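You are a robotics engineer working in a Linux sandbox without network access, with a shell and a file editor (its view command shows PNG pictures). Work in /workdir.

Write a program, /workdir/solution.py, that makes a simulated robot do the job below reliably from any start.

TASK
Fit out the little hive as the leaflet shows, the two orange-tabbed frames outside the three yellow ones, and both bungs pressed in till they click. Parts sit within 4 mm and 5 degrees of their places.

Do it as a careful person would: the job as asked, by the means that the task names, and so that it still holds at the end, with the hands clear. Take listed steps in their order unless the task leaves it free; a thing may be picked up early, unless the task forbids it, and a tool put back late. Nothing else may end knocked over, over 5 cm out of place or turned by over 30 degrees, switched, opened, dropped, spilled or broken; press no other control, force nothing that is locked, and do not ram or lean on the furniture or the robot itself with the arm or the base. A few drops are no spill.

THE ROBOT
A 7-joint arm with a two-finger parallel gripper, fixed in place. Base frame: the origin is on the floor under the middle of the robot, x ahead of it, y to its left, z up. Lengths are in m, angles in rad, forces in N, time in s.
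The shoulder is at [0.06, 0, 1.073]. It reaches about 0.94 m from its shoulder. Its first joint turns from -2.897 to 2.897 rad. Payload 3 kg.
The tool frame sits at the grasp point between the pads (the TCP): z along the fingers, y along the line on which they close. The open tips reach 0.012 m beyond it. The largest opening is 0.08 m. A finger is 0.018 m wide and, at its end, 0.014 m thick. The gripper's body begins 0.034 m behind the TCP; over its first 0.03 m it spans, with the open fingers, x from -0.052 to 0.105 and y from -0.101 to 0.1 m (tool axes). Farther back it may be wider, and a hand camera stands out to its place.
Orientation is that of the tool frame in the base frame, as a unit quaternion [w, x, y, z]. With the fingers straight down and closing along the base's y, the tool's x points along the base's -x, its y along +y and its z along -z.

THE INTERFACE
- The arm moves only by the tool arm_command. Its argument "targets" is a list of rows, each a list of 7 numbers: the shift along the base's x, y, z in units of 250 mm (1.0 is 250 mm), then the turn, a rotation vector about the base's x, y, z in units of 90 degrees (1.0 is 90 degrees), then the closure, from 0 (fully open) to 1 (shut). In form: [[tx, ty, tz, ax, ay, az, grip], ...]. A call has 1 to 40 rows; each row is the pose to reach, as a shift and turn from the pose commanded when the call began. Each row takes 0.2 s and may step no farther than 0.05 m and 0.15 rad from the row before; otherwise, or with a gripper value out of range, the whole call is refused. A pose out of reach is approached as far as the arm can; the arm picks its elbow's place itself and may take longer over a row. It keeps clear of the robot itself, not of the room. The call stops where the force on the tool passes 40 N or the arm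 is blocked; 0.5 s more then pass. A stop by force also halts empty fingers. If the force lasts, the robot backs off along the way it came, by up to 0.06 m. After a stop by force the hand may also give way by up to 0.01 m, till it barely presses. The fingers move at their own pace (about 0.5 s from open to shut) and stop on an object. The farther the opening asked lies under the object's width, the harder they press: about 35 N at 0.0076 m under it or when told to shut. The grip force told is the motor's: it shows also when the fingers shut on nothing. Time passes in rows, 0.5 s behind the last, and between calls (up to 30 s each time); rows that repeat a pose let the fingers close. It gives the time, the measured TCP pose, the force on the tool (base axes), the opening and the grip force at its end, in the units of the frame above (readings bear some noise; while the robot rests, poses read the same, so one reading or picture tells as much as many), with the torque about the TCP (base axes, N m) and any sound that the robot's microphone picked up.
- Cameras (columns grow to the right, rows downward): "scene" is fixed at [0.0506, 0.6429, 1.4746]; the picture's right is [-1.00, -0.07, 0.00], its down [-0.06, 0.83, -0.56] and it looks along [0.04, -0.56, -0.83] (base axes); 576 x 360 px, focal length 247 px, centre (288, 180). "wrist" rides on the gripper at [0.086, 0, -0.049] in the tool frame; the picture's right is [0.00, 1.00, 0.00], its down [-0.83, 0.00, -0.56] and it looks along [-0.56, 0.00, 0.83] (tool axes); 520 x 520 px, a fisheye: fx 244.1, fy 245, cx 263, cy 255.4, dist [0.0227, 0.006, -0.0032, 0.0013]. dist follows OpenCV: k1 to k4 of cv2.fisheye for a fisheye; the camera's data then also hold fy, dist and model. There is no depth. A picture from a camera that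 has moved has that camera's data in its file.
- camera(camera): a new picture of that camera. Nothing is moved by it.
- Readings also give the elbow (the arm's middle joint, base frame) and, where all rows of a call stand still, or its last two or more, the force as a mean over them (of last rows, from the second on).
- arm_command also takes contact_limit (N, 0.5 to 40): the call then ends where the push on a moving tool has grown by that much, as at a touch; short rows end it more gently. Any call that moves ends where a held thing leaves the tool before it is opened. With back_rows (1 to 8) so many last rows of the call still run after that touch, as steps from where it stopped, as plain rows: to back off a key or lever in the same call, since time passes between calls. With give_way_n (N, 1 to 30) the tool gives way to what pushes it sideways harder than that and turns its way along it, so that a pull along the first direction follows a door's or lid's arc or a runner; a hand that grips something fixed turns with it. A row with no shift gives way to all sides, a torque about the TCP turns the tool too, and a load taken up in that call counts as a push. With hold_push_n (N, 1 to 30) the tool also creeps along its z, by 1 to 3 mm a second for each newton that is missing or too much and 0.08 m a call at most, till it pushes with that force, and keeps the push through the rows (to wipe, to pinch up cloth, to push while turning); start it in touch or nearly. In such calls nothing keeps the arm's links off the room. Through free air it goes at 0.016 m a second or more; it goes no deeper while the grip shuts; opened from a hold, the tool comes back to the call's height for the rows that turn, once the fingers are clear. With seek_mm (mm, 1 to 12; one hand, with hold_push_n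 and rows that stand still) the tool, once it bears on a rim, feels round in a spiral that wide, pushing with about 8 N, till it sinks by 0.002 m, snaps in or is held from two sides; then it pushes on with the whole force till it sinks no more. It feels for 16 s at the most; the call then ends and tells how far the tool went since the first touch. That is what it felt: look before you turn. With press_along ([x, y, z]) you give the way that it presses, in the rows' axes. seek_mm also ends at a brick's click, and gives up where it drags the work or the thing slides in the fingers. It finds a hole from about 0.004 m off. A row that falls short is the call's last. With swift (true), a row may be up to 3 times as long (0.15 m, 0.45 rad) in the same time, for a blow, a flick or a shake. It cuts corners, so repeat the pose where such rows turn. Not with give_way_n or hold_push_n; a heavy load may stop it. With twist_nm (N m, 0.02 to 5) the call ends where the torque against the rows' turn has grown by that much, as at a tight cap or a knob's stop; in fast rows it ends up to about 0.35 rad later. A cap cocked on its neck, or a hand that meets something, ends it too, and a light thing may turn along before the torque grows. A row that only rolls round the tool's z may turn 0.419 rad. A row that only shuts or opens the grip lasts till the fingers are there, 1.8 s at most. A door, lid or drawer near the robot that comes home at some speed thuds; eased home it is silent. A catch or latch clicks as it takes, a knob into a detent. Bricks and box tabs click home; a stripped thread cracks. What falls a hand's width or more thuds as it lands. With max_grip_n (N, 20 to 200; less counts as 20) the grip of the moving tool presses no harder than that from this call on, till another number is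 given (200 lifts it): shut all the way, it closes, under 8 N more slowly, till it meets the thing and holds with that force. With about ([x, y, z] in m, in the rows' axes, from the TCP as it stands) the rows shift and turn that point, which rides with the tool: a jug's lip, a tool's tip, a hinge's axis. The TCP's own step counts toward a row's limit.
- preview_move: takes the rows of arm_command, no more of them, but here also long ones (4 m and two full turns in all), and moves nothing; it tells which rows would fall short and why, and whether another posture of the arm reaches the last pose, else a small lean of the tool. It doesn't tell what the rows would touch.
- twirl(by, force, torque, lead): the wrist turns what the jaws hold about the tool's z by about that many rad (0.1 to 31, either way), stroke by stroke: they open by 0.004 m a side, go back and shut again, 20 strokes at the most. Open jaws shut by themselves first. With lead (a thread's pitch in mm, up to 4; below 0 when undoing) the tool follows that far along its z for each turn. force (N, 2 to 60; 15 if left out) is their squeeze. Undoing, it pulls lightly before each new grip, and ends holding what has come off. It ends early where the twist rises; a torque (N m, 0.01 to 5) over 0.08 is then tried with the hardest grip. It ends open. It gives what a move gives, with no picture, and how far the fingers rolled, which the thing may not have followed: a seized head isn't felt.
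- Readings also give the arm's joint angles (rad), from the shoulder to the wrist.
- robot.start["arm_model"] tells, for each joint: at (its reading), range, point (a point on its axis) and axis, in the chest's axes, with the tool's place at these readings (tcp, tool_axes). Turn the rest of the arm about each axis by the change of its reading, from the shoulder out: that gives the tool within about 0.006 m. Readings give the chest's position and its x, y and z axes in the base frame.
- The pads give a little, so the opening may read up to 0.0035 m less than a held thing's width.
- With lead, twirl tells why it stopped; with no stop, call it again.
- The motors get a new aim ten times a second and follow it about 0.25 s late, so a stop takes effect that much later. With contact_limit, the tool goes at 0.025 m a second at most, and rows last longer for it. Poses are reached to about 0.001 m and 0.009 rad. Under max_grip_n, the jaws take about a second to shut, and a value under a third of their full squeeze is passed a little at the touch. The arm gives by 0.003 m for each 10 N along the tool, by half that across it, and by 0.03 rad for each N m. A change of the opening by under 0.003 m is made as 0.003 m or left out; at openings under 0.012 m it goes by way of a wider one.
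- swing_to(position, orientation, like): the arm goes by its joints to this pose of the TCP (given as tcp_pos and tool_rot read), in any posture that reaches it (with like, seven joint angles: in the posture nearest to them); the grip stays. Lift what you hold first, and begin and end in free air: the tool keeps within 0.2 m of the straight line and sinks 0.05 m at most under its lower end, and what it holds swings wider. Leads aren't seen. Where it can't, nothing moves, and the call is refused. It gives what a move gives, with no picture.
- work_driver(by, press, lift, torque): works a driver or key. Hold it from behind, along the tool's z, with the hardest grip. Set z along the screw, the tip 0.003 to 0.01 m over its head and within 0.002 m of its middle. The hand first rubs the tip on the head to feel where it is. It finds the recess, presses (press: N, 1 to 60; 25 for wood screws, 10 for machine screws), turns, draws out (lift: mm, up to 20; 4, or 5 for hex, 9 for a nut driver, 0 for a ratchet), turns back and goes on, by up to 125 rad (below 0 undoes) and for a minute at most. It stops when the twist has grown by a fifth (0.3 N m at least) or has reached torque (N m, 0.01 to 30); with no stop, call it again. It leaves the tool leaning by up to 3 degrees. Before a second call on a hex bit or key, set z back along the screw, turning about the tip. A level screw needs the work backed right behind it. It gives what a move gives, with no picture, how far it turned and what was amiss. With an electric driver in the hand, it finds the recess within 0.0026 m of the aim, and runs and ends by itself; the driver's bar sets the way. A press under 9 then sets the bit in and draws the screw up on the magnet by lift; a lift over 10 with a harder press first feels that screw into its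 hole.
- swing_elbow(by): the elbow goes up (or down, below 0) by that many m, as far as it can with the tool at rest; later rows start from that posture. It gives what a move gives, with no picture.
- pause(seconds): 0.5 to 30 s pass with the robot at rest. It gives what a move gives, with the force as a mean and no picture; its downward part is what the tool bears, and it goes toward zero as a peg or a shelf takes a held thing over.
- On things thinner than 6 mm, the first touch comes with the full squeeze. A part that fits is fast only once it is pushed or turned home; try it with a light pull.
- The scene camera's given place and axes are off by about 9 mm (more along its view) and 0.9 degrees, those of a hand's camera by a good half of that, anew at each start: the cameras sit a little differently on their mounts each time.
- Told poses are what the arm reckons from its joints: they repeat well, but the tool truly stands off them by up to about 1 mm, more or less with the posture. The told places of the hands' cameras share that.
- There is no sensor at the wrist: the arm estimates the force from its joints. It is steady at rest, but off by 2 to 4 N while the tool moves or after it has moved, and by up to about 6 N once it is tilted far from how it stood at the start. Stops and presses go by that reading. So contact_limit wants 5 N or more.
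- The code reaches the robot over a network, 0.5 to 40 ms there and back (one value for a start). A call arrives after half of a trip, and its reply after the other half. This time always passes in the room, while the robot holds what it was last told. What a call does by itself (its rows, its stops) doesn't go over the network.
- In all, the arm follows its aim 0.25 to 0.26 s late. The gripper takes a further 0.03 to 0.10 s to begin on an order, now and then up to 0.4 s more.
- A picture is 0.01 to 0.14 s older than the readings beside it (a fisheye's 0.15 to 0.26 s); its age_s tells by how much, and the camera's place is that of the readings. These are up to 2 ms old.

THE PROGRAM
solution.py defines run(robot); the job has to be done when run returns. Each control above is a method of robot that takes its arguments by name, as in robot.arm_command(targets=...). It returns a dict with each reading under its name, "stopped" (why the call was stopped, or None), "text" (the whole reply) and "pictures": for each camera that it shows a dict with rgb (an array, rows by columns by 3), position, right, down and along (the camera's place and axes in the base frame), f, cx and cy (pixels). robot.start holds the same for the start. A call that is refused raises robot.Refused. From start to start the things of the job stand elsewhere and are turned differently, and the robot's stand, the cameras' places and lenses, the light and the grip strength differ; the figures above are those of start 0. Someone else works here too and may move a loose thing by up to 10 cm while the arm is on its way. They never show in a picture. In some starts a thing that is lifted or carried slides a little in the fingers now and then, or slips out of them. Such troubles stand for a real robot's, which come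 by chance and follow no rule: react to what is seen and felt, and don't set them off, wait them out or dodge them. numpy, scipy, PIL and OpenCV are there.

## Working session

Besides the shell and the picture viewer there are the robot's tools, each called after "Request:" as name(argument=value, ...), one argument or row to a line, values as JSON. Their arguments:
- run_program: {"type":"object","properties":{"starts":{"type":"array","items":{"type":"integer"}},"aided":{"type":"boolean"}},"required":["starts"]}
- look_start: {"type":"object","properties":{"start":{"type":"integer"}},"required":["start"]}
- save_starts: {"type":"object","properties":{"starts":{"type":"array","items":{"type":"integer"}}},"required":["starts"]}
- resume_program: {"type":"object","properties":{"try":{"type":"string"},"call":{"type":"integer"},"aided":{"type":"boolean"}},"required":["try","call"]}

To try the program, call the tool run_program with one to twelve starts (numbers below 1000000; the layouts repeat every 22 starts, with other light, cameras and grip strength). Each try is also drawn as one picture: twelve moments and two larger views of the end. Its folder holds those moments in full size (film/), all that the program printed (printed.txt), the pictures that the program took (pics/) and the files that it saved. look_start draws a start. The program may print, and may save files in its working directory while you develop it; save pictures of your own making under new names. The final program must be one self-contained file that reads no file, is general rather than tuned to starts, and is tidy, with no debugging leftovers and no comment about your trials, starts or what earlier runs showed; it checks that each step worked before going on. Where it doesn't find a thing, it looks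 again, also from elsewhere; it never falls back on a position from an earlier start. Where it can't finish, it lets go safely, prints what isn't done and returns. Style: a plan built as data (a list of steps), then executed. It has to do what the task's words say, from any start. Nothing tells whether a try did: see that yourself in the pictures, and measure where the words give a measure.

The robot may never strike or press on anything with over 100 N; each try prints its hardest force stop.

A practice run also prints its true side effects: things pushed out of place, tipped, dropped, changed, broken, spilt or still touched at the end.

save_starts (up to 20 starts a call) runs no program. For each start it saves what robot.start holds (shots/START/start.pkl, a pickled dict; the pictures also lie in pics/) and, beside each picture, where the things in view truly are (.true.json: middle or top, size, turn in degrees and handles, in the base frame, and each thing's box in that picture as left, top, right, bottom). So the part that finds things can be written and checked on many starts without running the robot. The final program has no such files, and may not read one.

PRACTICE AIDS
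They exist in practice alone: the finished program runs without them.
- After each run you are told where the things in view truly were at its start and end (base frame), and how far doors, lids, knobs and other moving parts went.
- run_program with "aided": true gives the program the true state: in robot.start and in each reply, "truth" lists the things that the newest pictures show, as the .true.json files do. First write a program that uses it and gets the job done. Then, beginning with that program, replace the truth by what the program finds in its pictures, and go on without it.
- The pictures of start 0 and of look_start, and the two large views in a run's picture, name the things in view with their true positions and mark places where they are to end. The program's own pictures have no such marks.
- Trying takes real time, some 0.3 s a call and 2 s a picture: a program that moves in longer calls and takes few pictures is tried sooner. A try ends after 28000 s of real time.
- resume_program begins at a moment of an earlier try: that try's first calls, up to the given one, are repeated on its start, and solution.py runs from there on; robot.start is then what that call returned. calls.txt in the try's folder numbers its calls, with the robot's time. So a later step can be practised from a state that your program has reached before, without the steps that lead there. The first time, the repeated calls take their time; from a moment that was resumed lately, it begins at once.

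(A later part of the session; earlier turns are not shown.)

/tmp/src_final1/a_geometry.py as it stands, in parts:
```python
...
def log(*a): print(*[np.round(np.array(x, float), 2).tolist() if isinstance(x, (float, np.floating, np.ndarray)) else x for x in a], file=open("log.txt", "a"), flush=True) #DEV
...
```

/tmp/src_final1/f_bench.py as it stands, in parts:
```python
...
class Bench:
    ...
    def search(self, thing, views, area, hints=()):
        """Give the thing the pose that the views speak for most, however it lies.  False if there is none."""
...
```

View /workdir/dev/m.png

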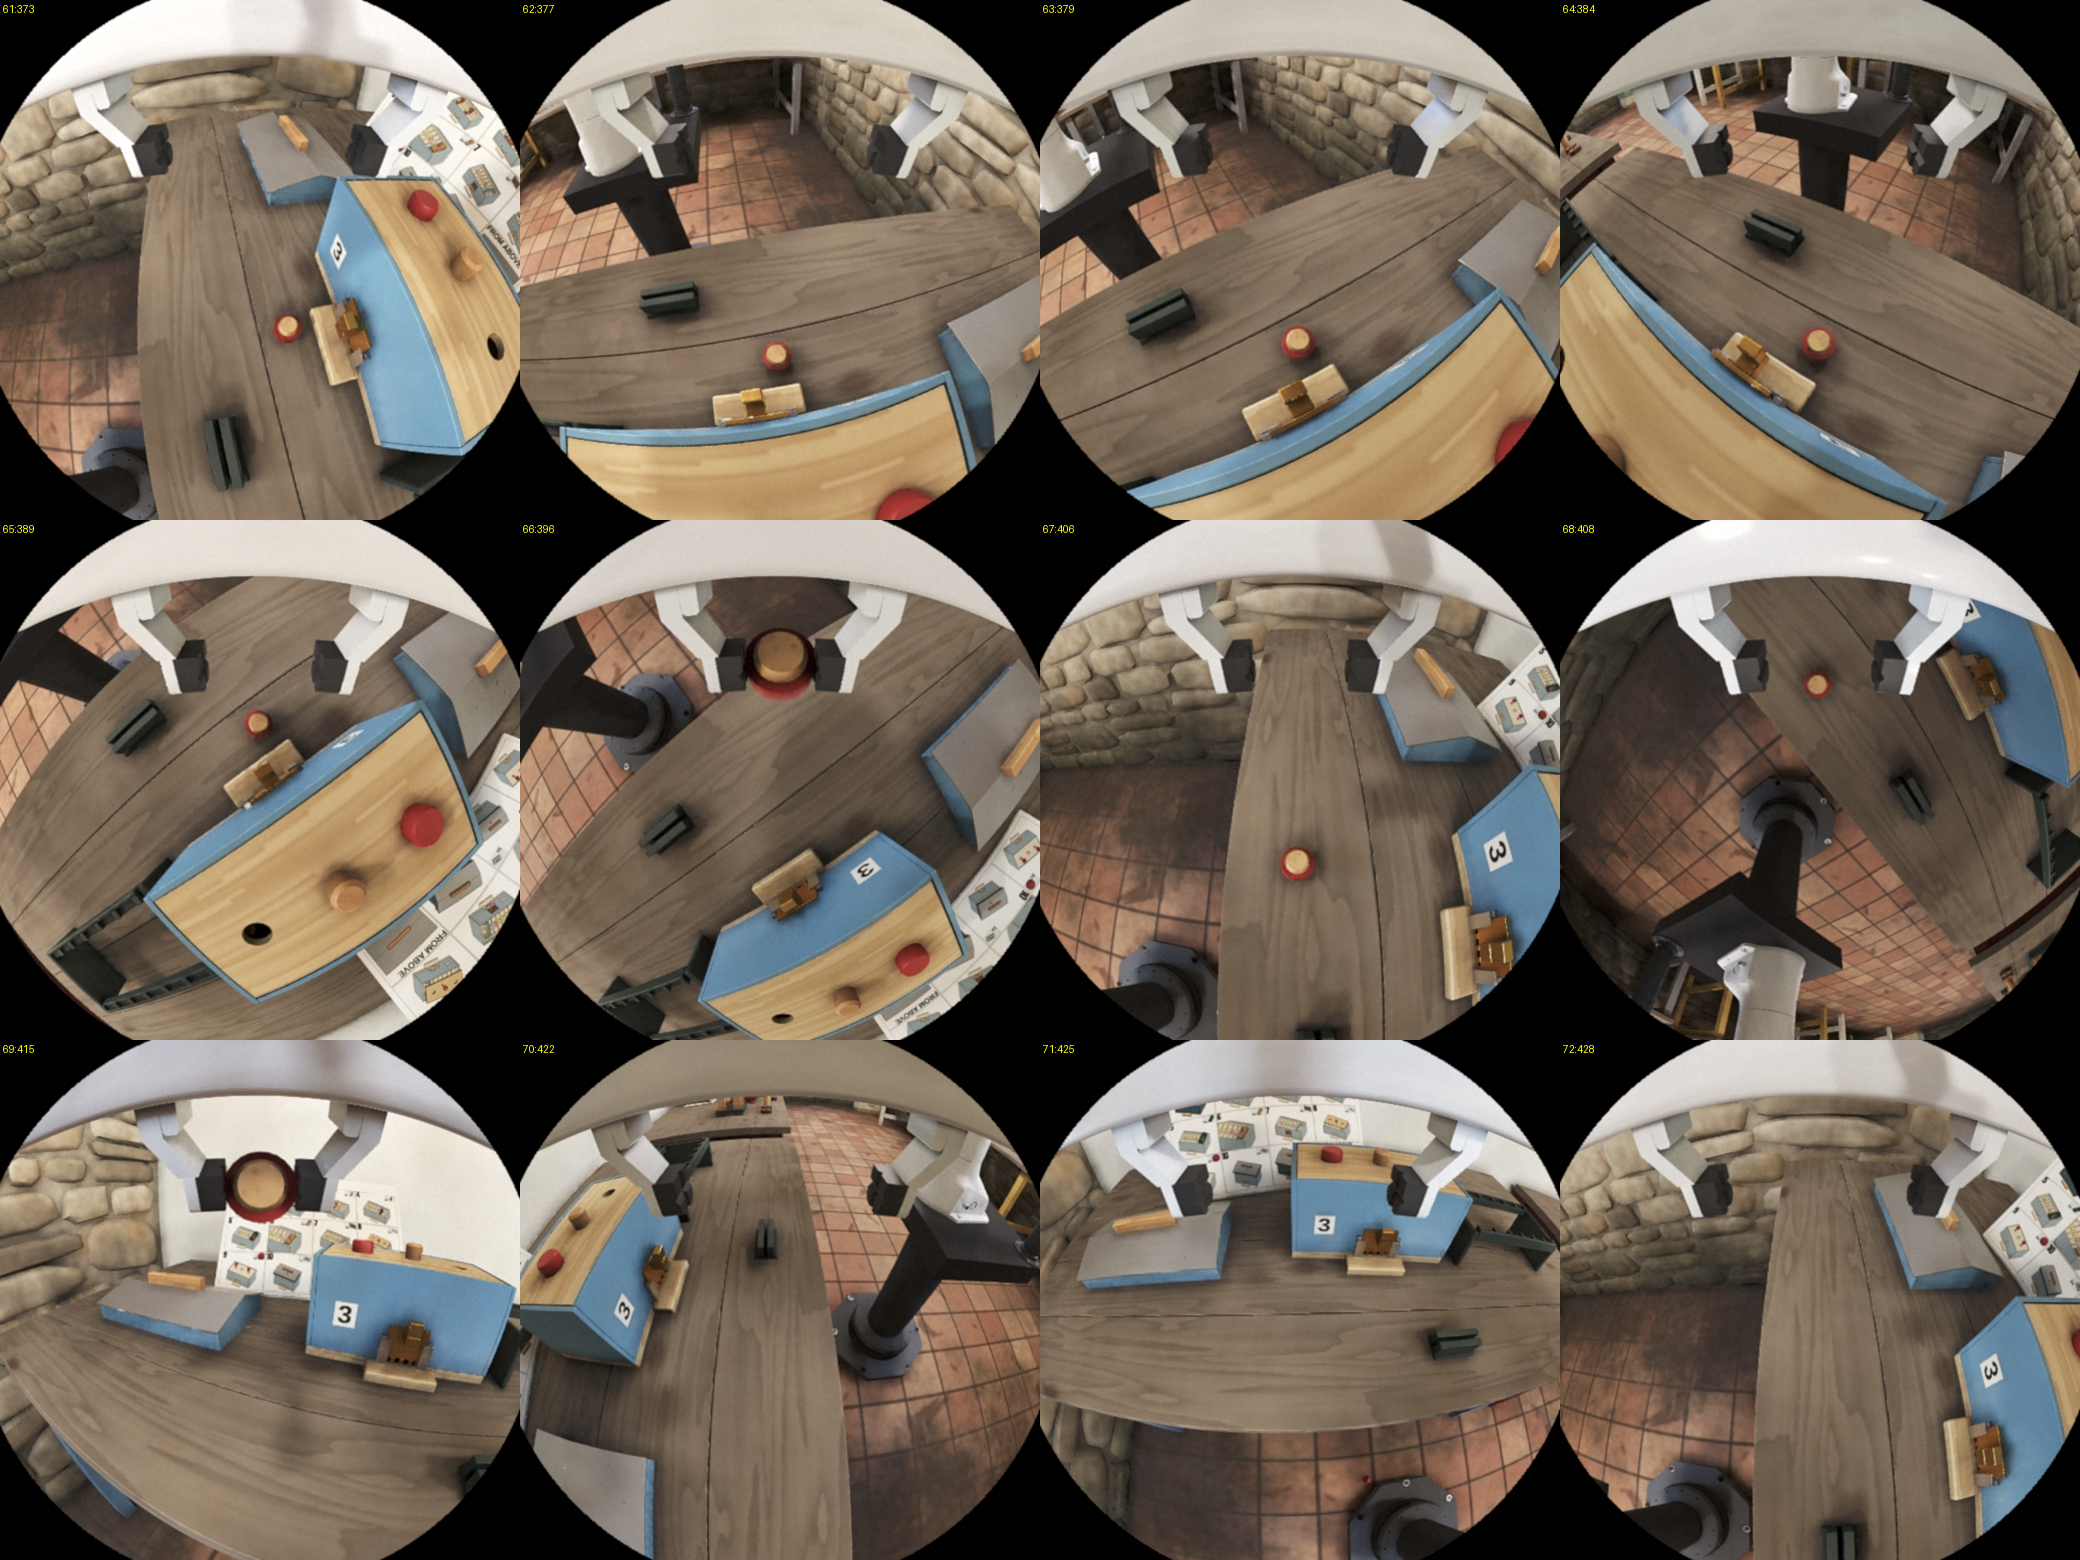

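```bash
cd /workdir && cat src/g_planner.py
```

```text
# ---------------------------------------------------------------- choosing grips and spots

STEEPEST = 62 * DEG
WRIST_RADIUS = 85 * MM
RISES = np.array([0, 7, 16, 30, 50, 80, 120]) * MM
MARGINS = np.array([8, 5, 3, 1.8, 1]) * MM


@dataclass
class Way:
    """How a thing gets to a goal: the grip, the opening to take it with, and its pose when it is let go.

    rest: its pose after that, if it isn't put in its seat.  drag: it stays on the table.
    """
    grip: Grip
    opening: float
    goal: np.ndarray
    cost: float
    rest: np.ndarray = None
    drag: bool = False

    @property
    def final(self):
        return self.rest is None


def lean_of(tool):
    return np.arccos(np.clip(-tool[2, 2], -1, 1))


class Planner:
    """Works out, on the models alone, what the hand can do."""

    def __init__(self, bench, failures=()):
        self.bench, self.reach = bench, bench.arm.reach
        self.failures = list(failures)

    def possible(self, pose, grips):
        """The grips on a thing in that pose that come from above and keep the hand off the table."""
        rows = pose[2] @ np.array([grip.pose for grip in grips]).reshape(-1, 4, 4)
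        ups = np.c_[rows[:, 0], -np.abs(rows[:, 1]), rows[:, 2]]
        fingers = (ups @ FINGER.corners.T).min(1) + ups[:, 1] * [grip.width / 2 + 3 * MM for grip in grips]
        lowest = rows[:, 3] + np.minimum(fingers, (rows[:, :3] @ PALM.corners.T).min(1))
        return list(itertools.compress(grips, (ups[:, 2] < -np.cos(STEEPEST)) & (lowest > self.bench.table + 0.8 * MM)))

    def reachable(self, thing, pairs):
        """For each (pose, grip), whether the arm gets there, and straight up from there till all is clear."""
        level = self.bench.level(thing)
        tools = [raised(pose @ grip.pose, rise) for pose, grip in pairs
                 for rise in (0, max(level - apply(pose, thing.shape.corners)[:, 2].min(), 50 * MM))]
        if not tools:
            return []
        joints, reached = self.reach.solve(tools)
        wrists = self.reach.wrists(joints)
        for shape, pose in self.bench.others(thing):
            reached &= shape.distance(apply(inv(pose), wrists)) > WRIST_RADIUS
        return (reached & (wrists[:, 2] > self.bench.table + WRIST_RADIUS)).reshape(-1, 2).all(1)

    def within_reach(self, thing, pose, grips):
        grips = self.possible(pose, grips)
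        return list(itertools.compress(grips, self.reachable(thing, [(pose, grip) for grip in grips])))

    def opening(self, thing, pose, grip, margins=MARGINS):
        """The widest opening with which the hand gets straight down to the grip; None too if it has failed twice there."""
        path = [raised(pose @ grip.pose, rise) for rise in RISES]
        if sum(np.less(apart(path[0], failure), (8 * MM, 12 * DEG)).all() for failure in self.failures) > 1:
            return None
        own = [(thing.shape, pose)]
        if any(self.bench.room([(PALM, tool)], thing) < 2 * MM or clearance([(PALM, tool)], own) < MM for tool in path):
            return None
        for margin in margins:
            opening = min(grip.width + 2 * margin, 0.08)
            fingers = [finger for tool in path for finger in hand_parts(tool, opening)[1:]]
            if self.bench.room(fingers, thing) > margin / 3 - 0.9 * MM and clearance(fingers, own) > -0.1 * MM:
                return opening
        return None

    def best(self, thing, start, goals, grips, spare=0.25, most_spin=7.0):
        """The best way from the start to one of the goals, each given as (pose, cost); None if there is none."""
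        grips = self.within_reach(thing, start, grips)
        options = sorted(((grip.cost + cost + lean_of(start @ grip.pose) ** 2 + 3 * lean_of(goal @ grip.pose) ** 2, goal, grip)
                          for goal, cost in goals for grip in self.possible(goal, grips)), key=lambda option: option[0])
        best, openings = None, {}
        for first in range(0, len(options), 60):
            batch = options[first:first + 60]
            for cost, goal, grip in itertools.compress(batch, self.reachable(thing, [option[1:] for option in batch])):
                if best and best.cost < cost + spare:
                    return best
                if grip not in openings:
                    openings[grip] = self.opening(thing, start, grip)
                if openings[grip] and self.opening(thing, goal, grip, MARGINS[-1:]):
                    spin = np.ptp(self.reach.solve([start @ grip.pose, goal @ grip.pose])[0][:, 6])
                    cramped = max(0.0, 8 * MM - self.bench.room([(PALM, start @ grip.pose)], thing))
                    cost += 0.03 * spin + 0.04 * (2 * MARGINS[0] + grip.width - openings[grip] + 2 * cramped) / MM
                    if spin < most_spin and (not best or cost < best.cost):
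                        best = Way(grip, openings[grip], goal, cost)
        return best

    def usable(self, thing, poses, grips, most=None):
        """The grips with which the hand can hold the thing in one of these poses."""
        pairs = [(pose, grip) for pose in poses for grip in self.possible(pose, grips)]
        found = []
        for pose, grip in itertools.compress(pairs, self.reachable(thing, pairs)):
            if grip not in found and self.opening(thing, pose, grip, MARGINS[-1:]):
                found.append(grip)
                if len(found) == most:
                    break
        return found

    def seats(self, step, base):
        """The poses in which the step's part may be let go, each with a cost."""
        return [(raised(base @ step.seat @ turn(x=step.slant) @ twin, fall), fall / 0.02)
                for twin in KINDS[step.part].twins for fall in np.arange(step.fall, -MM, -2.5 * MM)]

    def upright(self, step, grips):
        """The grips with which the step's part can be put in without the hand leaning too far."""
        return [grip for grip in grips if grip.square and lean_of(step.seat @ grip.pose) < step.lean]

    def next_move(self, thing, step):
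        """The way to the thing's seat, or else to a spot from which it can be taken anew.

        Only if the usual grips won't do, any grip is tried, with all that the step allows at need.
        """
        return (self.first_move(thing, step, thing.kind.grips, 1)
                or self.first_move(thing, replace(step, **step.at_need), thing.kind.all_grips, 3))

    def first_move(self, thing, step, grips, most):
        """The first move of a plan that sets the thing down as seldom as it can, and `most` times at the most."""
        seats = self.seats(step, self.bench.named(step.base)[0].pose)
        way = self.best(thing, thing.pose, seats, self.upright(step, grips))
        if way:
            return way
        now = self.usable(thing, [thing.pose], grips)
        then = self.usable(thing, [seat for seat, _ in seats], self.upright(step, grips), 250)
        for _ in range(most if now else 0):
            landings = self.landings(thing, then)
            way = self.halfway(thing, landings, now, then)
            if way:
                return way
            then = list({grip: None for _, tilted, _ in landings for grip in self.possible(tilted, grips)
                         if grip.square and grip not in now})
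        return None

    def landings(self, thing, grips):
        """The ways to set the thing down on the table after which one of these grips can take it."""
        table = self.bench.table
        return [(raised(rest, table), raised(tilted, table), cost) for rest, tilted, cost in thing.kind.landings
                if self.possible(raised(rest, table), grips)]

    def halfway(self, thing, landings, now, then):
        """The way to a free spot where the thing is put with one of the first grips and taken with one of the second."""
        options = []
        for rest, tilted, cost in landings:
            put, take = (self.likeliest(pose, self.possible(pose, grips)) for pose, grips in ((tilted, now), (rest, then)))
            if put:
                hardship = sum(grip.cost + lean_of(pose @ grip.pose) ** 2 for pose, grip in ((tilted, put[0]), (rest, take[0])))
                options.append((cost + hardship, cost, rest, tilted, put, take))
        for _, extra, rest, tilted, put, take in sorted(options, key=lambda option: option[0])[:5]:
            ways = []
            for cost, spot in self.spots(thing, rest, 2500 if thing.big else 400):
                free = [grip for grip in take if self.bench.room([(PALM, spot @ grip.pose)], thing) > 8 * MM]
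                onward = free and self.best(thing, spot, [(spot, 0)], free)
                way = onward and self.to_spot(thing, spot @ inv(rest) @ tilted, put)
                if way:
                    ways.append(replace(way, rest=spot, cost=way.cost + extra + cost + onward.cost))
                    if len(ways) == 8:
                        break
            if ways:
                return min(ways, key=lambda way: way.cost)
        return None

    def likeliest(self, pose, grips):
        return sorted(grips, key=lambda grip: grip.cost + lean_of(pose @ grip.pose) ** 2)[:16]

    def slides(self, thing, spot):
        """Whether nothing is in the thing's path along the table to that spot."""
        whole = self.bench.whole(thing)
        least = min(self.bench.room([(thing.shape, thing.pose)], *whole) - MM, 4 * MM)
        return self.bench.room([(thing.shape, pose) for pose in poses_between(thing.pose, spot, 9)], *whole) > least

    def dragging(self, thing, spot, grips):
        """The way to drag the thing to a spot."""
        whole = self.bench.whole(thing)
        planner = self.supposing({part: raised(part.pose, -1) for part in whole if part is not thing})
        way = planner.best(thing, thing.pose, [(spot, 0)], grips, most_spin=2.8) if self.slides(thing, spot) else None
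        if way and self.bench.room([(PALM, pose @ way.grip.pose) for pose in poses_between(thing.pose, spot, 9)],
                                   *whole) > 2 * MM:
            return replace(way, rest=spot, drag=True)
        return None

    def to_spot(self, thing, spot, grips):
        """The way to a spot on the table.  Big things that stand on it are dragged."""
        if thing.big and abs(apply(thing.pose - spot, thing.shape.corners)[:, 2]).max() < 6 * MM:
            return self.dragging(thing, spot, grips)
        return self.best(thing, thing.pose, [(spot, 0)], [grip for grip in grips if grip.square])

    def spots(self, thing, rest, most=2500):
        """Poses in this rest with room around them, each with a cost: the freest and nearest first."""
        bench, big = self.bench, thing.big
        others = bench.others(*bench.whole(thing)) + ([] if big else [(HIVE, bench.home)])
        grid = np.stack(np.meshgrid(*[np.arange(low, high, 0.02) for low, high in WORK_AREA.T], [0.0]), -1).reshape(-1, 3)
        grid = grid[self.reach.radius(grid) > 0.42]
        taken = cKDTree(np.vstack([apply(pose, shape.face)[::3, :2] for shape, pose in others]))
        free, way = taken.query(grid[:, :2])[0], np.linalg.norm((grid - thing.middle)[:, :2], axis=1)
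        far = np.maximum(self.reach.radius(grid) - 0.7, 0)
        costs = 5 * way + 3 * far if big else way + 3 * far - 6 * np.minimum(free, 0.15)
        yaws = np.array([0, 15, -15, 30, -30, 50, -50, 70, -70, 90, -90] if big else range(-180, 180, 30)) * DEG
        order = [(cost + abs(yaw) * (0.6 if big else 0.03), k, yaw)
                 for k, cost in enumerate(costs) if free[k] > 0.045 and (way[k] < 0.25 or not big) for yaw in yaws]
        for cost, k, yaw in sorted(order):
            spot = shift(*grid[k]) @ turn(z=heading(thing.pose) + yaw) @ rest
            if bench.overhang(thing.shape, spot) < 10 * MM and clearance([(thing.shape, spot)], others) > 10 * MM:
                yield cost, spot
                most -= 1
                if not most:
                    return

    def presses(self, thing):
        """The ways in which the shut fingers can bear on the thing's top, each with the top's normal there."""
        shape, points = thing.shape, apply(thing.pose, thing.shape.face)
        highest = np.array([points[near, 2].max() for near in cKDTree(points[:, :2]).query_ball_point(points[:, :2], 14 * MM)])
        normals = shape.normal @ thing.pose[:3, :3].T
        on_top = (points[:, 2] > highest - (4.5 if thing.big else 1.5) * MM) & (normals[:, 2] > 0.3)
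        tops, normals = np.c_[points[:, :2], highest][on_top], normals[on_top]
        cells = np.unique(np.round(tops[:, :2] / (15 * MM)), axis=0, return_inverse=True)[1].ravel()
        picked = cKDTree(tops).query([tops[cells == cell].mean(0) for cell in set(cells)])[1]
        hands = [grounded(FINGER, turn(z=yaw * DEG) @ turn(y=lean * DEG) @ DOWN @ shift(z=-FINGER.high[2]), 2 * MM)
                 for yaw in range(0, 360, 20) for lean in (0, -20, 20, -40, 40, -55)]
        back, costs = inv(thing.pose), np.linalg.norm((tops - thing.middle)[:, :2], axis=1) / shape.radius
        presses = {Grip(back @ shift(*tops[k]) @ hand, 0.0, costs[k], square=False): normals[k] for k in picked for hand in hands}
        return {grip: presses[grip] for grip in self.within_reach(thing, thing.pose, list(presses))}

    def coaxing(self, thing):
        """For want of a grip: the way to draw the thing toward more room and into reach, with the fingers pressed on it.

        It follows them best where they draw up a slope.
        """
        bench, shape = self.bench, thing.shape
        if bench.over_table([(shape, thing.pose)]) > 20 * MM:
            return None
        tall = np.vstack([apply(pose, other.face) for other, pose in bench.others(thing)])
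        tall = cKDTree(tall[tall[:, 2] > bench.table + 40 * MM, :2])

        def merit(pose):
            corners = apply(pose, shape.corners)
            room = np.minimum(tall.query(corners[:, :2])[0], 0.1).mean()
            return room - 0.5 * max(abs(self.reach.radius(corners.mean(0)) - 0.6) - 0.1, 0)

        overhang = max(bench.overhang(shape, thing.pose), 10 * MM)
        spots = [shift(far * np.cos(angle), far * np.sin(angle)) @ thing.pose
                 for far in (0.025, 0.045, 0.07) for angle in np.arange(18) * 20 * DEG]
        spots = [spot for spot in spots if bench.overhang(shape, spot) < overhang and self.slides(thing, spot)]
        presses = self.presses(thing)
        for slope, spot in itertools.product((-0.15, 1.0), sorted(spots, key=merit, reverse=True)[:6]):
            along = unit((spot - thing.pose)[:3, 3])
            way = self.dragging(thing, spot, [grip for grip, normal in presses.items() if normal @ along < slope])
            if way:
                return way
        return None

    def way_out(self, thing, hand):
        """The shift that gets the thing, and the hand that holds it, free of its neighbours: None if straight up will do."""
        def ease(way):
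            moving = [(thing.shape, thing.pose), *hand]
            parts = [(shape, shift(*(way * far)) @ pose) for shape, pose in moving for far in RISES[1:]]
            return min(self.bench.room(parts, thing), 0) + 4 * MM * way[2]
        axes = [axis * np.sign(axis[2]) for axis in thing.pose[:3, :3].T if 0.5 < abs(axis[2]) < 0.99]
        best = max(axes, key=ease, default=None)
        return shift(*(best * 70 * MM)) if axes and ease(best) > ease(np.array([0, 0, 1.0])) else None

    def supposing(self, poses):
        """A planner for the bench with some things at other poses."""
        bench = copy.copy(self.bench)
        bench.things = [Thing(thing.name, poses[thing]) if thing in poses else thing for thing in bench.things]
        return Planner(bench, self.failures)

    def with_hive(self, pose):
        """The poses of the hive and of all its parts, if it stood there."""
        hive = self.bench.hive
        return {thing: pose @ inv(hive.pose) @ thing.pose for thing in self.bench.whole(hive)}

    def hinders(self, hive, step, todo):
        """Whether the hive, at that pose, has the step's seat out of reach or is in the way of taking its part."""
        bench = self.bench
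        poses = self.with_hive(hive)
        for earlier in todo[:todo.index(step) + 1]:
            thing = next((thing for thing in bench.named(earlier.part) if thing not in poses), None)
            base = next((poses[base] for base in bench.named(earlier.base) if base in poses), None)
            if thing is None or base is None:
                return False
            if earlier is not step:
                poses[thing] = base @ earlier.seat
        planner, grips = self.supposing(poses), thing.kind.grips
        sources = [thing.pose] + [raised(rest, bench.table) for rest in thing.kind.stowed or thing.kind.rests[:2]]
        brought = [grip for pose in sources for grip in self.possible(pose, self.upright(step, grips))]
        if not planner.usable(thing, [seat for seat, _ in self.seats(step, base)], list(dict.fromkeys(brought)), 1):
            return True
        without = self.supposing({key: raised(pose, -1) for key, pose in poses.items()})
        return not planner.usable(thing, [thing.pose], grips, 1) and bool(without.usable(thing, [thing.pose], grips, 1))

    def hive_drag(self, spot):
        """An open hive is dragged by its wall; a covered one by the crown board's knob, which can't turn it."""
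        hive = self.bench.hive
        if not any(board.fitted for board in self.bench.named("crown board")):
            return self.dragging(hive, spot, hive.kind.grips)
        return self.dragging(hive, spot, KNOB_GRIPS) if apart(hive.pose, spot)[1] < 6 * DEG else None

    def hive_move(self, urgent, todo):
        """If the hive hinders an urgent step, the least drag that cures it: best for all steps still to do."""
        hive, ways = self.bench.hive, []
        hindered = [step for step in urgent if self.hinders(hive.pose, step, todo)]
        if not hindered:
            return None
        for _, spot in self.spots(hive, raised(hive.kind.rests[0], self.bench.table)):
            way = self.hive_drag(spot)
            if way and not any(self.hinders(spot, step, todo) for step in dict.fromkeys(hindered + urgent)):
                ways.append((sum(self.hinders(spot, step, todo) for step in todo), way))
                if ways[-1][0] == 0 or len(ways) == 12:
                    break
        return min(ways, key=lambda pair: pair[0], default=(0, None))[1]

    def homeward(self, todo):
        """If the hive stands far from where it was found: the next thing to move to get it back, and the way.

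        Parts that it would hem in there are set aside first.
        """
        bench, hive, home = self.bench, self.bench.hive, self.bench.home
        if hive.kind.same(hive.pose, home, 44 * MM, 25 * DEG):
            return None
        for spot in poses_between(home, hive.pose, 7):
            if hive.kind.same(spot, home, 38 * MM, 20 * DEG) and not any(self.hinders(spot, step, todo) for step in todo):
                way = self.hive_drag(spot)
                if way:
                    return hive, way
        at_home = self.supposing(self.with_hive(home))
        for thing in [thing for step in todo for thing in bench.named(step.part) if not thing.fitted]:
            grips = thing.kind.grips
            if not at_home.usable(thing, [thing.pose], grips, 1):
                way = self.halfway(thing, self.landings(thing, grips), self.usable(thing, [thing.pose], grips), grips)
                if way:
                    return thing, way
        return None
```

```bash
cd /workdir && cat dev/verify.py dev/verdict.py dev/tries.py; ls runs | sed 's/_start.*//' | uniq -c | tr '\n' ' '
```

```text
import sys,json,glob,numpy as np
# true final places in the hive's frame, from the aided logs
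SEAT={'full comb frame':[(-93,0,73),(23,0,73)],'wax sheet frame':[(-64,0,73),(-35,0,73),(-6,0,73)],'queen excluder grid':[(47.5,0,70)],'green feeder':[(83,0,94)],'cork float':[(83,0,95)],'entrance gate':[(0,-82.3,47)],'crown board':[(0,0,136.5)],'red bung':[(-70,0,134.5),(70,0,134.5)],'hive roof':[(0,0,155)]}
for d in sorted(glob.glob(f'runs/{sys.argv[1]}_*'),key=lambda d:int(d.split('start')[1])):
    try: L=[json.loads(l) for l in open(d+'/looks.jsonl')]
    except Exception: continue
    out=[];hive=None;last={}
    for l in L:
        h=[t for t in l['truth'] if t['name']=='hive box']
        hive=h[0] if h else hive
        if not hive: continue
        a=np.radians(hive['yaw']);R=np.array([[np.cos(a),-np.sin(a),0],[np.sin(a),np.cos(a),0],[0,0,1]])
        for t in l['truth']:
            if t['name'] in SEAT:
                p=(np.array(t['centre'])-hive['centre'])@R*1000+(0,-16,65.5)
                for s in SEAT[t['name']]:
                    if np.linalg.norm(p-s)<14: last[t['name'],s]=(p-s,(t['yaw']-hive['yaw']+90)%180-90 if 'bung' not in t['name'] else 0,t['tilt'])
    for n,ss in SEAT.items():
        for s in ss:
            if (n,s) not in last: out.append(f'{n.split()[-1][:5]}:NO');continue
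            e,y,t=last[n,s];m=np.linalg.norm(e)
            out.append(f"{n.split()[-1][:5]}:{m:.1f}/{max(abs(y),t):.0f}"+(str(e.round().astype(int).tolist()).replace(' ','') if m>float((sys.argv+[2.9])[2]) else ''))
    print(d[5:],' '.join(out))
"""summary of a batch from its logs"""
import sys,glob,re
for d in sorted(glob.glob(f'/workdir/runs/{sys.argv[1]}_start*'),key=lambda d:int(d.split('start')[1])):
    p=open(d+'/printed.txt').read().strip().splitlines()
    try: L=open(d+'/log.txt').read()
    except OSError: L=''
    print(d.split('start')[1],p[-1:][0][:80] if p else '', '| hive drags',L.count('way hive'),'coax',L.count('coax touch'),'misses',len([1 for m in re.findall(r'left \[.*?\] (\S+)',L) if float(m)>10]),'|',[l.split(': ',1)[-1][:40] for l in p[:-1]])
import glob,re,collections,sys
D=collections.defaultdict(list)
for f in sorted(g for a in sys.argv[1:] for g in glob.glob(f'runs/{a}_*/log.txt')):
    s=f.split('start')[1].split('/')[0];cur=None
    for l in open(f):
        if l.startswith('  way'):
            m=re.match(r'  way ([a-z ]+) (True|False) \w+ ([\d.]+) ([\d.]+)',l);cur=[]
            if m[2]=='True': D[m[1]].append((s,round(float(m[4])),cur))
        if l.startswith('   left'): cur.append(round(float(re.search(r'\) ([-\d.]+)',l)[1])))
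for k,v in D.items(): print(k,len(v),' '.join(f'{s}@{a}:{c}'.replace(' ','') for s,a,c in v if len(c)>1 or k=='gate'))
      1 002       1 004       1 005       1 006       1 007       1 008      11 009       1 010       1 011       8 012       1 013       1 014       4 015      12 016       1 017      12 018      10 019       8 020      12 021      10 022       1 023      10 024      10 025       1 026       1 027       1 028      10 029       3 030       2 031       1 032       1 033       1 034       9 035       1 036       1 037       1 038      10 039       1 040       1 041      10 042      10 043 
```

```bash
cd /workdir && cat > dev/proof.py <<'E'
"""per try: the picture that shows the filled hive best, and the last that shows the closed crown board"""
import sys,glob,numpy as np,cv2
tiles=[]
for d in sorted(glob.glob(f'runs/{sys.argv[1]}_start*'),key=lambda d:int(d.split('start')[1])):
    fs=sorted(glob.glob(d+'/pics/*wrist.png'));S=[]
    for f in fs:
        im=cv2.imread(f);h=cv2.cvtColor(im,cv2.COLOR_BGR2HSV).astype(int);H,Sa,V=h[...,0],h[...,1],h[...,2]
        blue=(H>90)&(H<115)&(Sa>70)&(V>80);green=(H>50)&(H<85)&(Sa>70)&(V>35);red=((H<4)|(H>170))&(Sa>140)&(V>90)
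        yel=(H>22)&(H<33)&(Sa>140)&(V>150)
        c=np.zeros_like(blue);c[60:380,90:430]=1
        n,lab,st,cen=cv2.connectedComponentsWithStats(red.astype(np.uint8))
        reds=[s for s in st[1:,4] if s>250]
        S.append(((green&c).sum(),(yel&c).sum(),len(reds),sum(reds),blue.sum()))
    S=np.array(S)
    k=[i for i in range(len(fs)) if S[i,0]>500 and S[i,1]>100][-1]
    k=max(range(k-5,k+1),key=lambda i:S[i,0]*(S[i,1]>100))
    j=[i for i in range(len(fs)) if S[i,2]==2 and S[i,3]>900 and S[i,4]>1500];j=j[-1] if j else len(fs)-1
    for i in (k,j):
        t=cv2.imread(fs[i])[20:440,50:470].copy();cv2.putText(t,d.split('start')[1]+':'+fs[i].split('/')[-1][:3],(5,20),0,.6,(0,255,255),2);tiles.append(t)
while len(tiles)%4: tiles.append(np.zeros_like(tiles[0]))
cv2.imwrite('dev/m.png',np.vstack([np.hstack(tiles[i:i+4]) for i in range(0,len(tiles),4)]))
E
python3 dev/proof.py 043
```

```text
(no output)
```

View /workdir/dev/m.png

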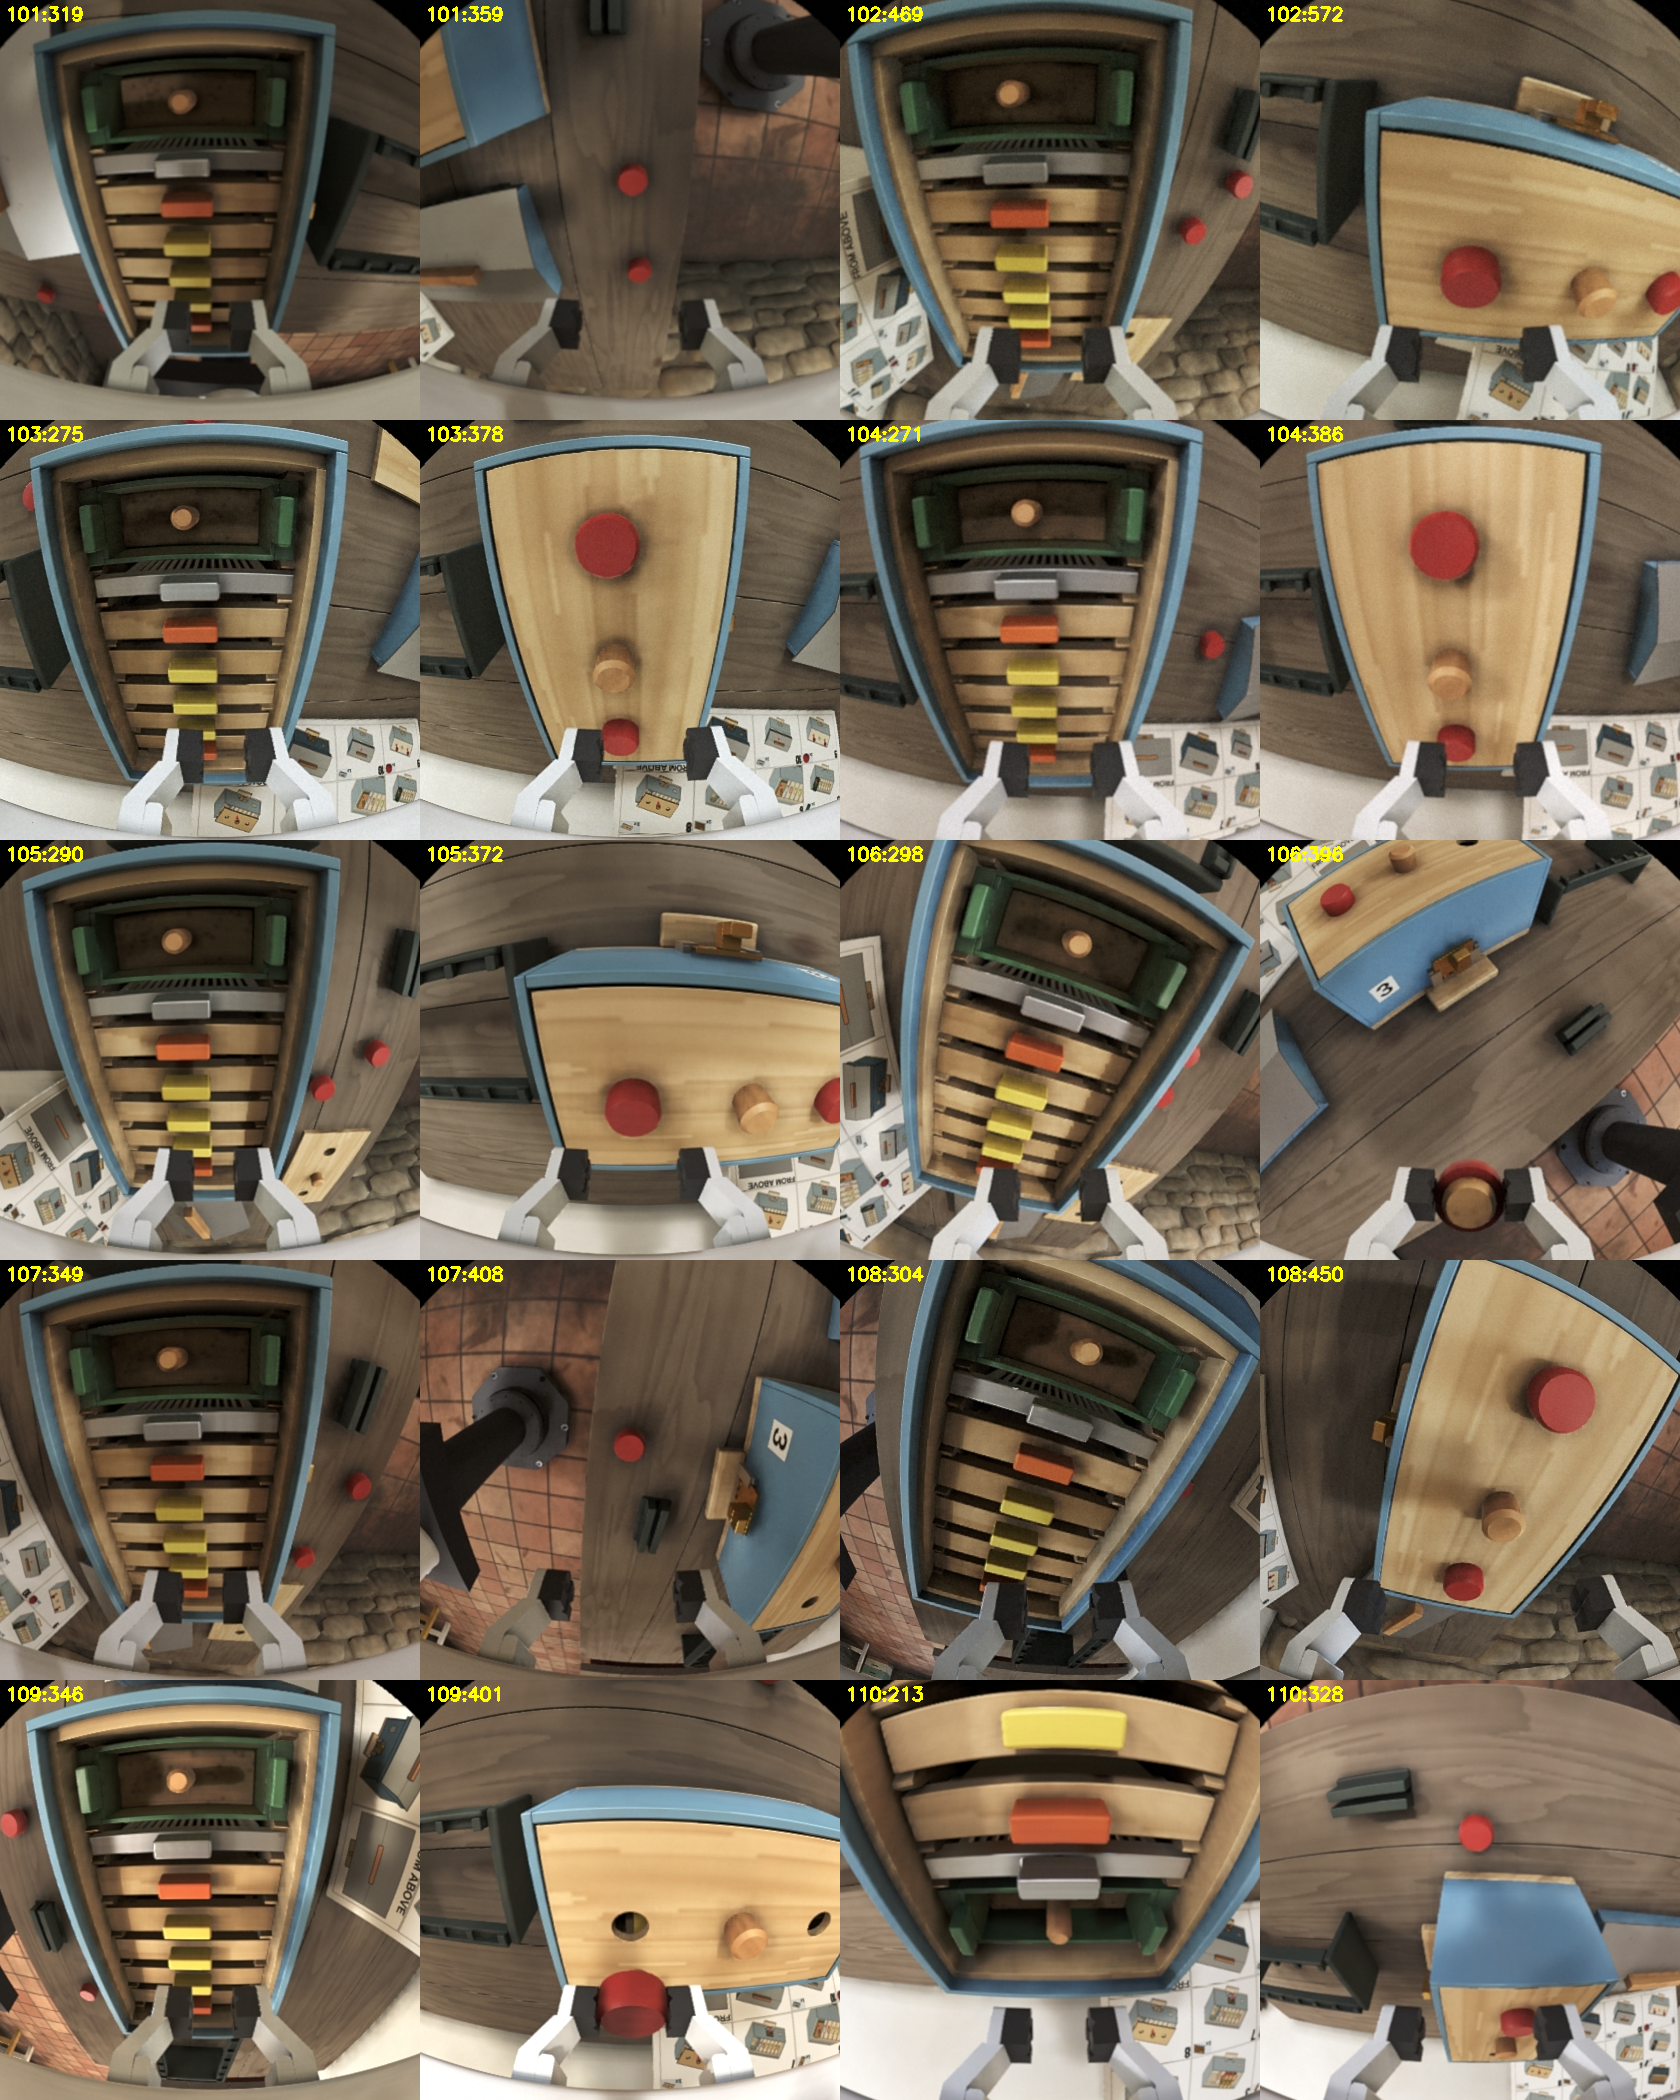

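```bash
cd /workdir && cat > dev/tail_pics.py <<'E'
import sys,glob,numpy as np,cv2
rows=[]
for s,a,b in eval(sys.argv[2]):
    fs=sorted(glob.glob(f'runs/{sys.argv[1]}_start{s}/pics/*wrist.png'));row=[]
    for f in fs[a:b or None]:
        t=cv2.resize(cv2.imread(f),(260,260),interpolation=cv2.INTER_AREA);cv2.putText(t,f"{s}:"+f.split('/')[-1][:3],(3,14),0,.45,(0,255,255),1);row.append(t)
    rows.append(np.hstack(row))
cv2.imwrite('dev/m.png',np.vstack(rows))
E
python3 dev/tail_pics.py 043 '[(101,-9,-1),(107,-18,-10),(109,-21,-13),(110,-9,-1)]'
cat > dev/slips.py <<'E'
import glob,re,sys
for f in sorted(glob.glob('runs/0[2-4]*/log.txt')):
    L=open(f).read().splitlines();way=None
    for i,l in enumerate(L):
        if l.startswith('  way'): way=l
        if 'left the tool' in l and 'stop:' in l:
            seen=next((x for x in L[i:i+14] if x.startswith('   seen')),'')
            print(f.split('/')[1],way[6:75],'|',re.search(r'row (\d+)',l)[1],'|',seen[8:])
E
python3 dev/slips.py | cut -c1-190
```

```text
020_start0 orange frame True False 0.0 0.0 30.0 46.0 [665.83, 270.38, 765.39] 0. | 5 | orange frame 0.53 0.89 [756.76, -74.88, 796.38] 1.37
021_start31 roof False True 30.0 30.0 21.71 37.71 [560.0, 580.0, 740.5] 0.0 True | 22 | 
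021_start33 gate False False 15.0 14.0 51.0 67.0 [611.96, 52.55, 744.15] 61.0 Tru | 6 | gate 0.64 0.95 [677.62, 27.23, 749.66] 61.0
021_start33 bung False False 45.0 3.5 30.0 46.0 [584.31, 7.46, 747.21] 48.5 True | 10 | bung 0.67 0.79 [593.36, 306.61, 752.12] 180.0
021_start33 bung False False 14.06 14.06 30.0 46.0 [560.0, 420.0, 763.62] 180.0 F | 15 | bung 0.65 0.78 [565.76, 436.01, 752.12] 180.0
021_start35 gate False False 0.0 29.0 51.0 67.0 [509.13, -46.54, 743.63] 61.0 Tru | 29 | gate 0.59 0.96 [538.65, -88.08, 749.13] 61.0
021_start35 gate True False 56.0 2.5 15.0 31.0 [692.22, 78.17, 771.59] 2.5 True | 7 | gate 0.72 0.95 [518.23, -129.96, 752.09] 90.0
021_start36 gate False False 15.0 14.0 51.0 67.0 [565.28, -48.6, 743.72] 61.0 Tru | 6 | gate 0.69 0.92 [575.93, 22.41, 752.19] 90.0
021_start36 bung True False 0.0 0.0 30.0 46.0 [795.5, 137.53, 863.19] 0.0 True | 22 | bung 0.62 0.76 [643.27, 154.23, 751.69] 180.0
021_start37 gate True False 56.0 2.5 15.0 31.0 [696.46, 245.76, 771.37] 2.5 True | 9 | gate 0.7 0.98 [487.5, -154.21, 751.87] 90.0
021_start39 float True False 0.0 0.0 12.0 28.0 [773.54, 90.42, 811.55] 0.0 True | 20 | float 0.64 0.85 [594.88, -70.97, 756.55] 90.0
021_start39 float False False 30.0 60.0 12.0 28.0 [540.0, -120.0, 739.55] 0.0 Tru | 20 | float 0.69 0.96 [539.6, -119.65, 762.55] 0.0
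022_start10 orange frame True False 0.0 0.0 30.0 46.0 [686.11, 203.72, 766.04] 0. | 4 | orange frame 0.67 0.95 [703.15, -76.78, 796.05] 0.93
022_start8 yellow frame False False 27.86 59.64 30.0 46.0 [500.0, 200.0, 739.67] | 6 | yellow frame 0.7 0.92 [642.04, 323.89, 748.72] 87.5
022_start8 yellow frame False False 27.86 59.64 30.0 46.0 [500.0, 200.0, 739.67] | 5 | yellow frame 0.71 0.92 [649.33, 322.76, 748.72] 87.5
022_start8 feeder True False 0.0 0.0 24.0 40.0 [805.77, 117.29, 807.67] 0.0 True | 5 | feeder 0.64 0.98 [614.18, -283.16, 765.67] 0.0
024_start44 float True False 15.0 15.0 12.0 28.0 [842.41, 262.36, 811.65] 0.0 Tru | 9 | float 0.64 0.93 [563.98, -116.35, 762.65] 0.0
024_start47 crown board True False 0.0 0.0 24.0 40.0 [750.32, 133.2, 861.61] 0.0  | 4 | crown board 0.83 0.92 [553.85, 469.55, 754.11] 0.0
024_start51 orange frame True False 0.0 0.0 30.0 46.0 [736.89, 298.38, 766.08] 0. | 4 | orange frame 0.54 0.92 [705.39, -74.9, 797.08] 0.0
024_start51 yellow frame True False 0.0 0.0 30.0 46.0 [743.94, 240.41, 766.08] 0. | 4 | yellow frame 0.63 0.86 [703.07, -37.24, 797.08] 0.0
025_start52 feeder True False 0.0 0.0 24.0 34.0 [806.11, 115.66, 807.93] 0.0 True | 12 | feeder 0.57 0.92 [595.45, -220.46, 761.73] 90.0
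025_start52 feeder False False 35.88 54.12 6.0 22.0 [540.0, 200.0, 739.93] 0.0 Fa | 8 | feeder 0.61 0.89 [508.23, -154.32, 761.73] 90.0
025_start53 roof False True 35.53 35.53 21.71 37.71 [580.0, 580.0, 740.45] 0.0 Tr | 8 | roof 0.7 0.88 [697.91, 613.66, 777.45] 0.0
025_start53 roof False True 31.47 31.47 21.71 37.71 [600.0, 580.0, 740.45] 0.0 Tr | 7 | roof 0.68 0.83 [676.49, 607.3, 777.45] 0.0
025_start55 hive True False 0.45 0.0 11.0 27.0 [781.9, 255.89, 740.28] 0.0 True | 7 | 
025_start56 crown board True False 0.0 0.11 24.0 40.0 [725.0, 219.74, 862.46] 0.1 | 5 | crown board 0.87 0.91 [573.22, 564.93, 754.85] 0.0
025_start59 roof True False 20.0 20.0 16.0 32.0 [701.38, 174.39, 857.95] 0.0 True | 27 | roof 0.83 0.97 [698.47, 557.06, 776.95] 0.0
025_start61 roof False True 30.0 30.0 21.71 37.71 [680.0, 480.0, 739.71] 0.0 True | 25 | 
029_start65 gate False False 22.74 16.0 15.0 31.0 [502.78, -106.56, 744.13] 61.0  | 6 | gate 0.7 0.96 [496.52, 275.33, 752.59] 90.0
029_start69 orange frame True False 0.0 0.0 30.0 46.0 [771.46, 134.26, 764.86] 0. | 4 | orange frame 0.7 0.91 [753.6, -211.73, 795.01] 0.87
029_start69 gate True False 56.0 2.5 15.0 31.0 [758.95, 61.93, 770.36] 2.5 True | 14 | gate 0.69 0.81 [771.52, 2.55, 765.6] 146.95
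035_start75 roof False True 35.53 35.53 21.71 37.71 [580.0, 580.0, 739.74] 0.0 Tr | 9 | roof 0.74 0.95 [728.69, 685.51, 776.74] 0.0
035_start76 grid True False 0.0 0.0 30.0 46.0 [670.95, 183.65, 759.21] 0.0 True | 4 | grid 0.64 0.7 [705.08, 0.56, 793.21] 0.0
035_start76 feeder True False 0.0 0.0 24.0 40.0 [649.99, 156.32, 807.21] 0.0 True | 7 | feeder 0.6 0.94 [595.68, 65.29, 765.21] 0.0
035_start76 roof True False 0.0 0.0 16.0 32.0 [699.22, 219.74, 857.21] 0.0 True | 4 | roof 0.8 0.67 [663.32, 520.47, 776.21] 0.0
035_start77 orange frame True False 0.0 0.0 30.0 46.0 [716.71, 220.87, 766.17] 0. | 4 | orange frame 0.52 0.95 [801.48, -62.07, 797.17] 0.0
035_start79 roof True False 0.0 0.0 16.0 32.0 [679.87, 146.6, 857.93] 0.0 True | 12 | roof 0.81 0.81 [713.19, 361.24, 776.93] 0.0
036_start75 roof False True 41.41 41.41 21.71 37.71 [580.0, 580.0, 739.74] 0.0 Tr | 5 | 
038_start75 roof False True 31.47 31.47 21.71 37.71 [540.0, 580.0, 739.74] 0.0 Tr | 9 | 
039_start81 gate False False 15.0 14.0 51.0 67.0 [480.29, -85.01, 743.44] 61.0 Tr | 24 | gate 0.57 0.94 [471.36, 24.61, 749.11] 61.0
039_start81 gate True False 56.0 2.5 15.0 31.0 [696.56, 246.71, 771.4] 2.5 True | 10 | gate 0.7 0.95 [437.85, 31.17, 751.9] 90.0
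039_start82 orange frame True False 0.0 0.0 30.0 46.0 [655.28, 190.45, 766.72] 0. | 4 | orange frame 0.63 0.95 [707.64, -75.77, 796.87] 0.91
039_start82 roof True False 0.0 0.0 16.0 32.0 [676.62, 192.71, 858.72] 0.0 True | 4 | roof 0.78 0.84 [638.38, 538.23, 777.72] 0.0
039_start83 roof False True 30.0 30.0 21.71 37.71 [680.0, 480.0, 740.47] 0.0 True | 25 | 
039_start86 feeder True False 0.0 0.0 24.0 40.0 [547.01, 427.85, 808.29] 0.0 True | 9 | feeder 0.61 0.92 [501.69, 111.64, 766.29] 0.0
041_start89 roof True False 20.0 20.0 16.0 32.0 [729.05, 221.4, 857.61] 0.0 True | 10 | roof 0.81 0.87 [709.64, 515.66, 776.61] 0.0
042_start95 gate True False 26.63 7.5 15.0 31.0 [676.33, 197.82, 753.6] 2.5 True | 29 | gate 0.45 0.11 [748.6, 273.53, 808.12] 82.98
042_start96 feeder True False 0.0 0.0 24.0 40.0 [807.31, 117.42, 809.02] 0.0 True | 6 | feeder 0.64 0.98 [613.22, -185.85, 762.82] 90.0
042_start96 float True False 0.0 0.0 12.0 28.0 [807.24, 115.81, 813.02] 0.0 True | 8 | float 0.69 0.95 [619.79, -182.02, 764.02] 0.0
042_start96 roof False True 35.53 35.53 21.71 37.71 [700.0, 500.0, 741.02] 0.0 Tr | 8 | 
042_start96 roof True False 0.0 0.0 16.0 32.0 [804.19, 198.1, 859.02] 0.0 True | 10 | roof 0.8 0.89 [662.89, 482.04, 778.02] 0.0
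042_start97 roof False True 35.53 35.53 21.71 37.71 [600.0, 580.0, 739.82] 0.0 Tr | 7 | 
042_start98 yellow frame True False 0.0 0.0 30.0 46.0 [703.86, 227.46, 767.3] 0.0 | 5 | yellow frame 0.67 0.87 [708.43, 40.78, 797.01] 0.17
```

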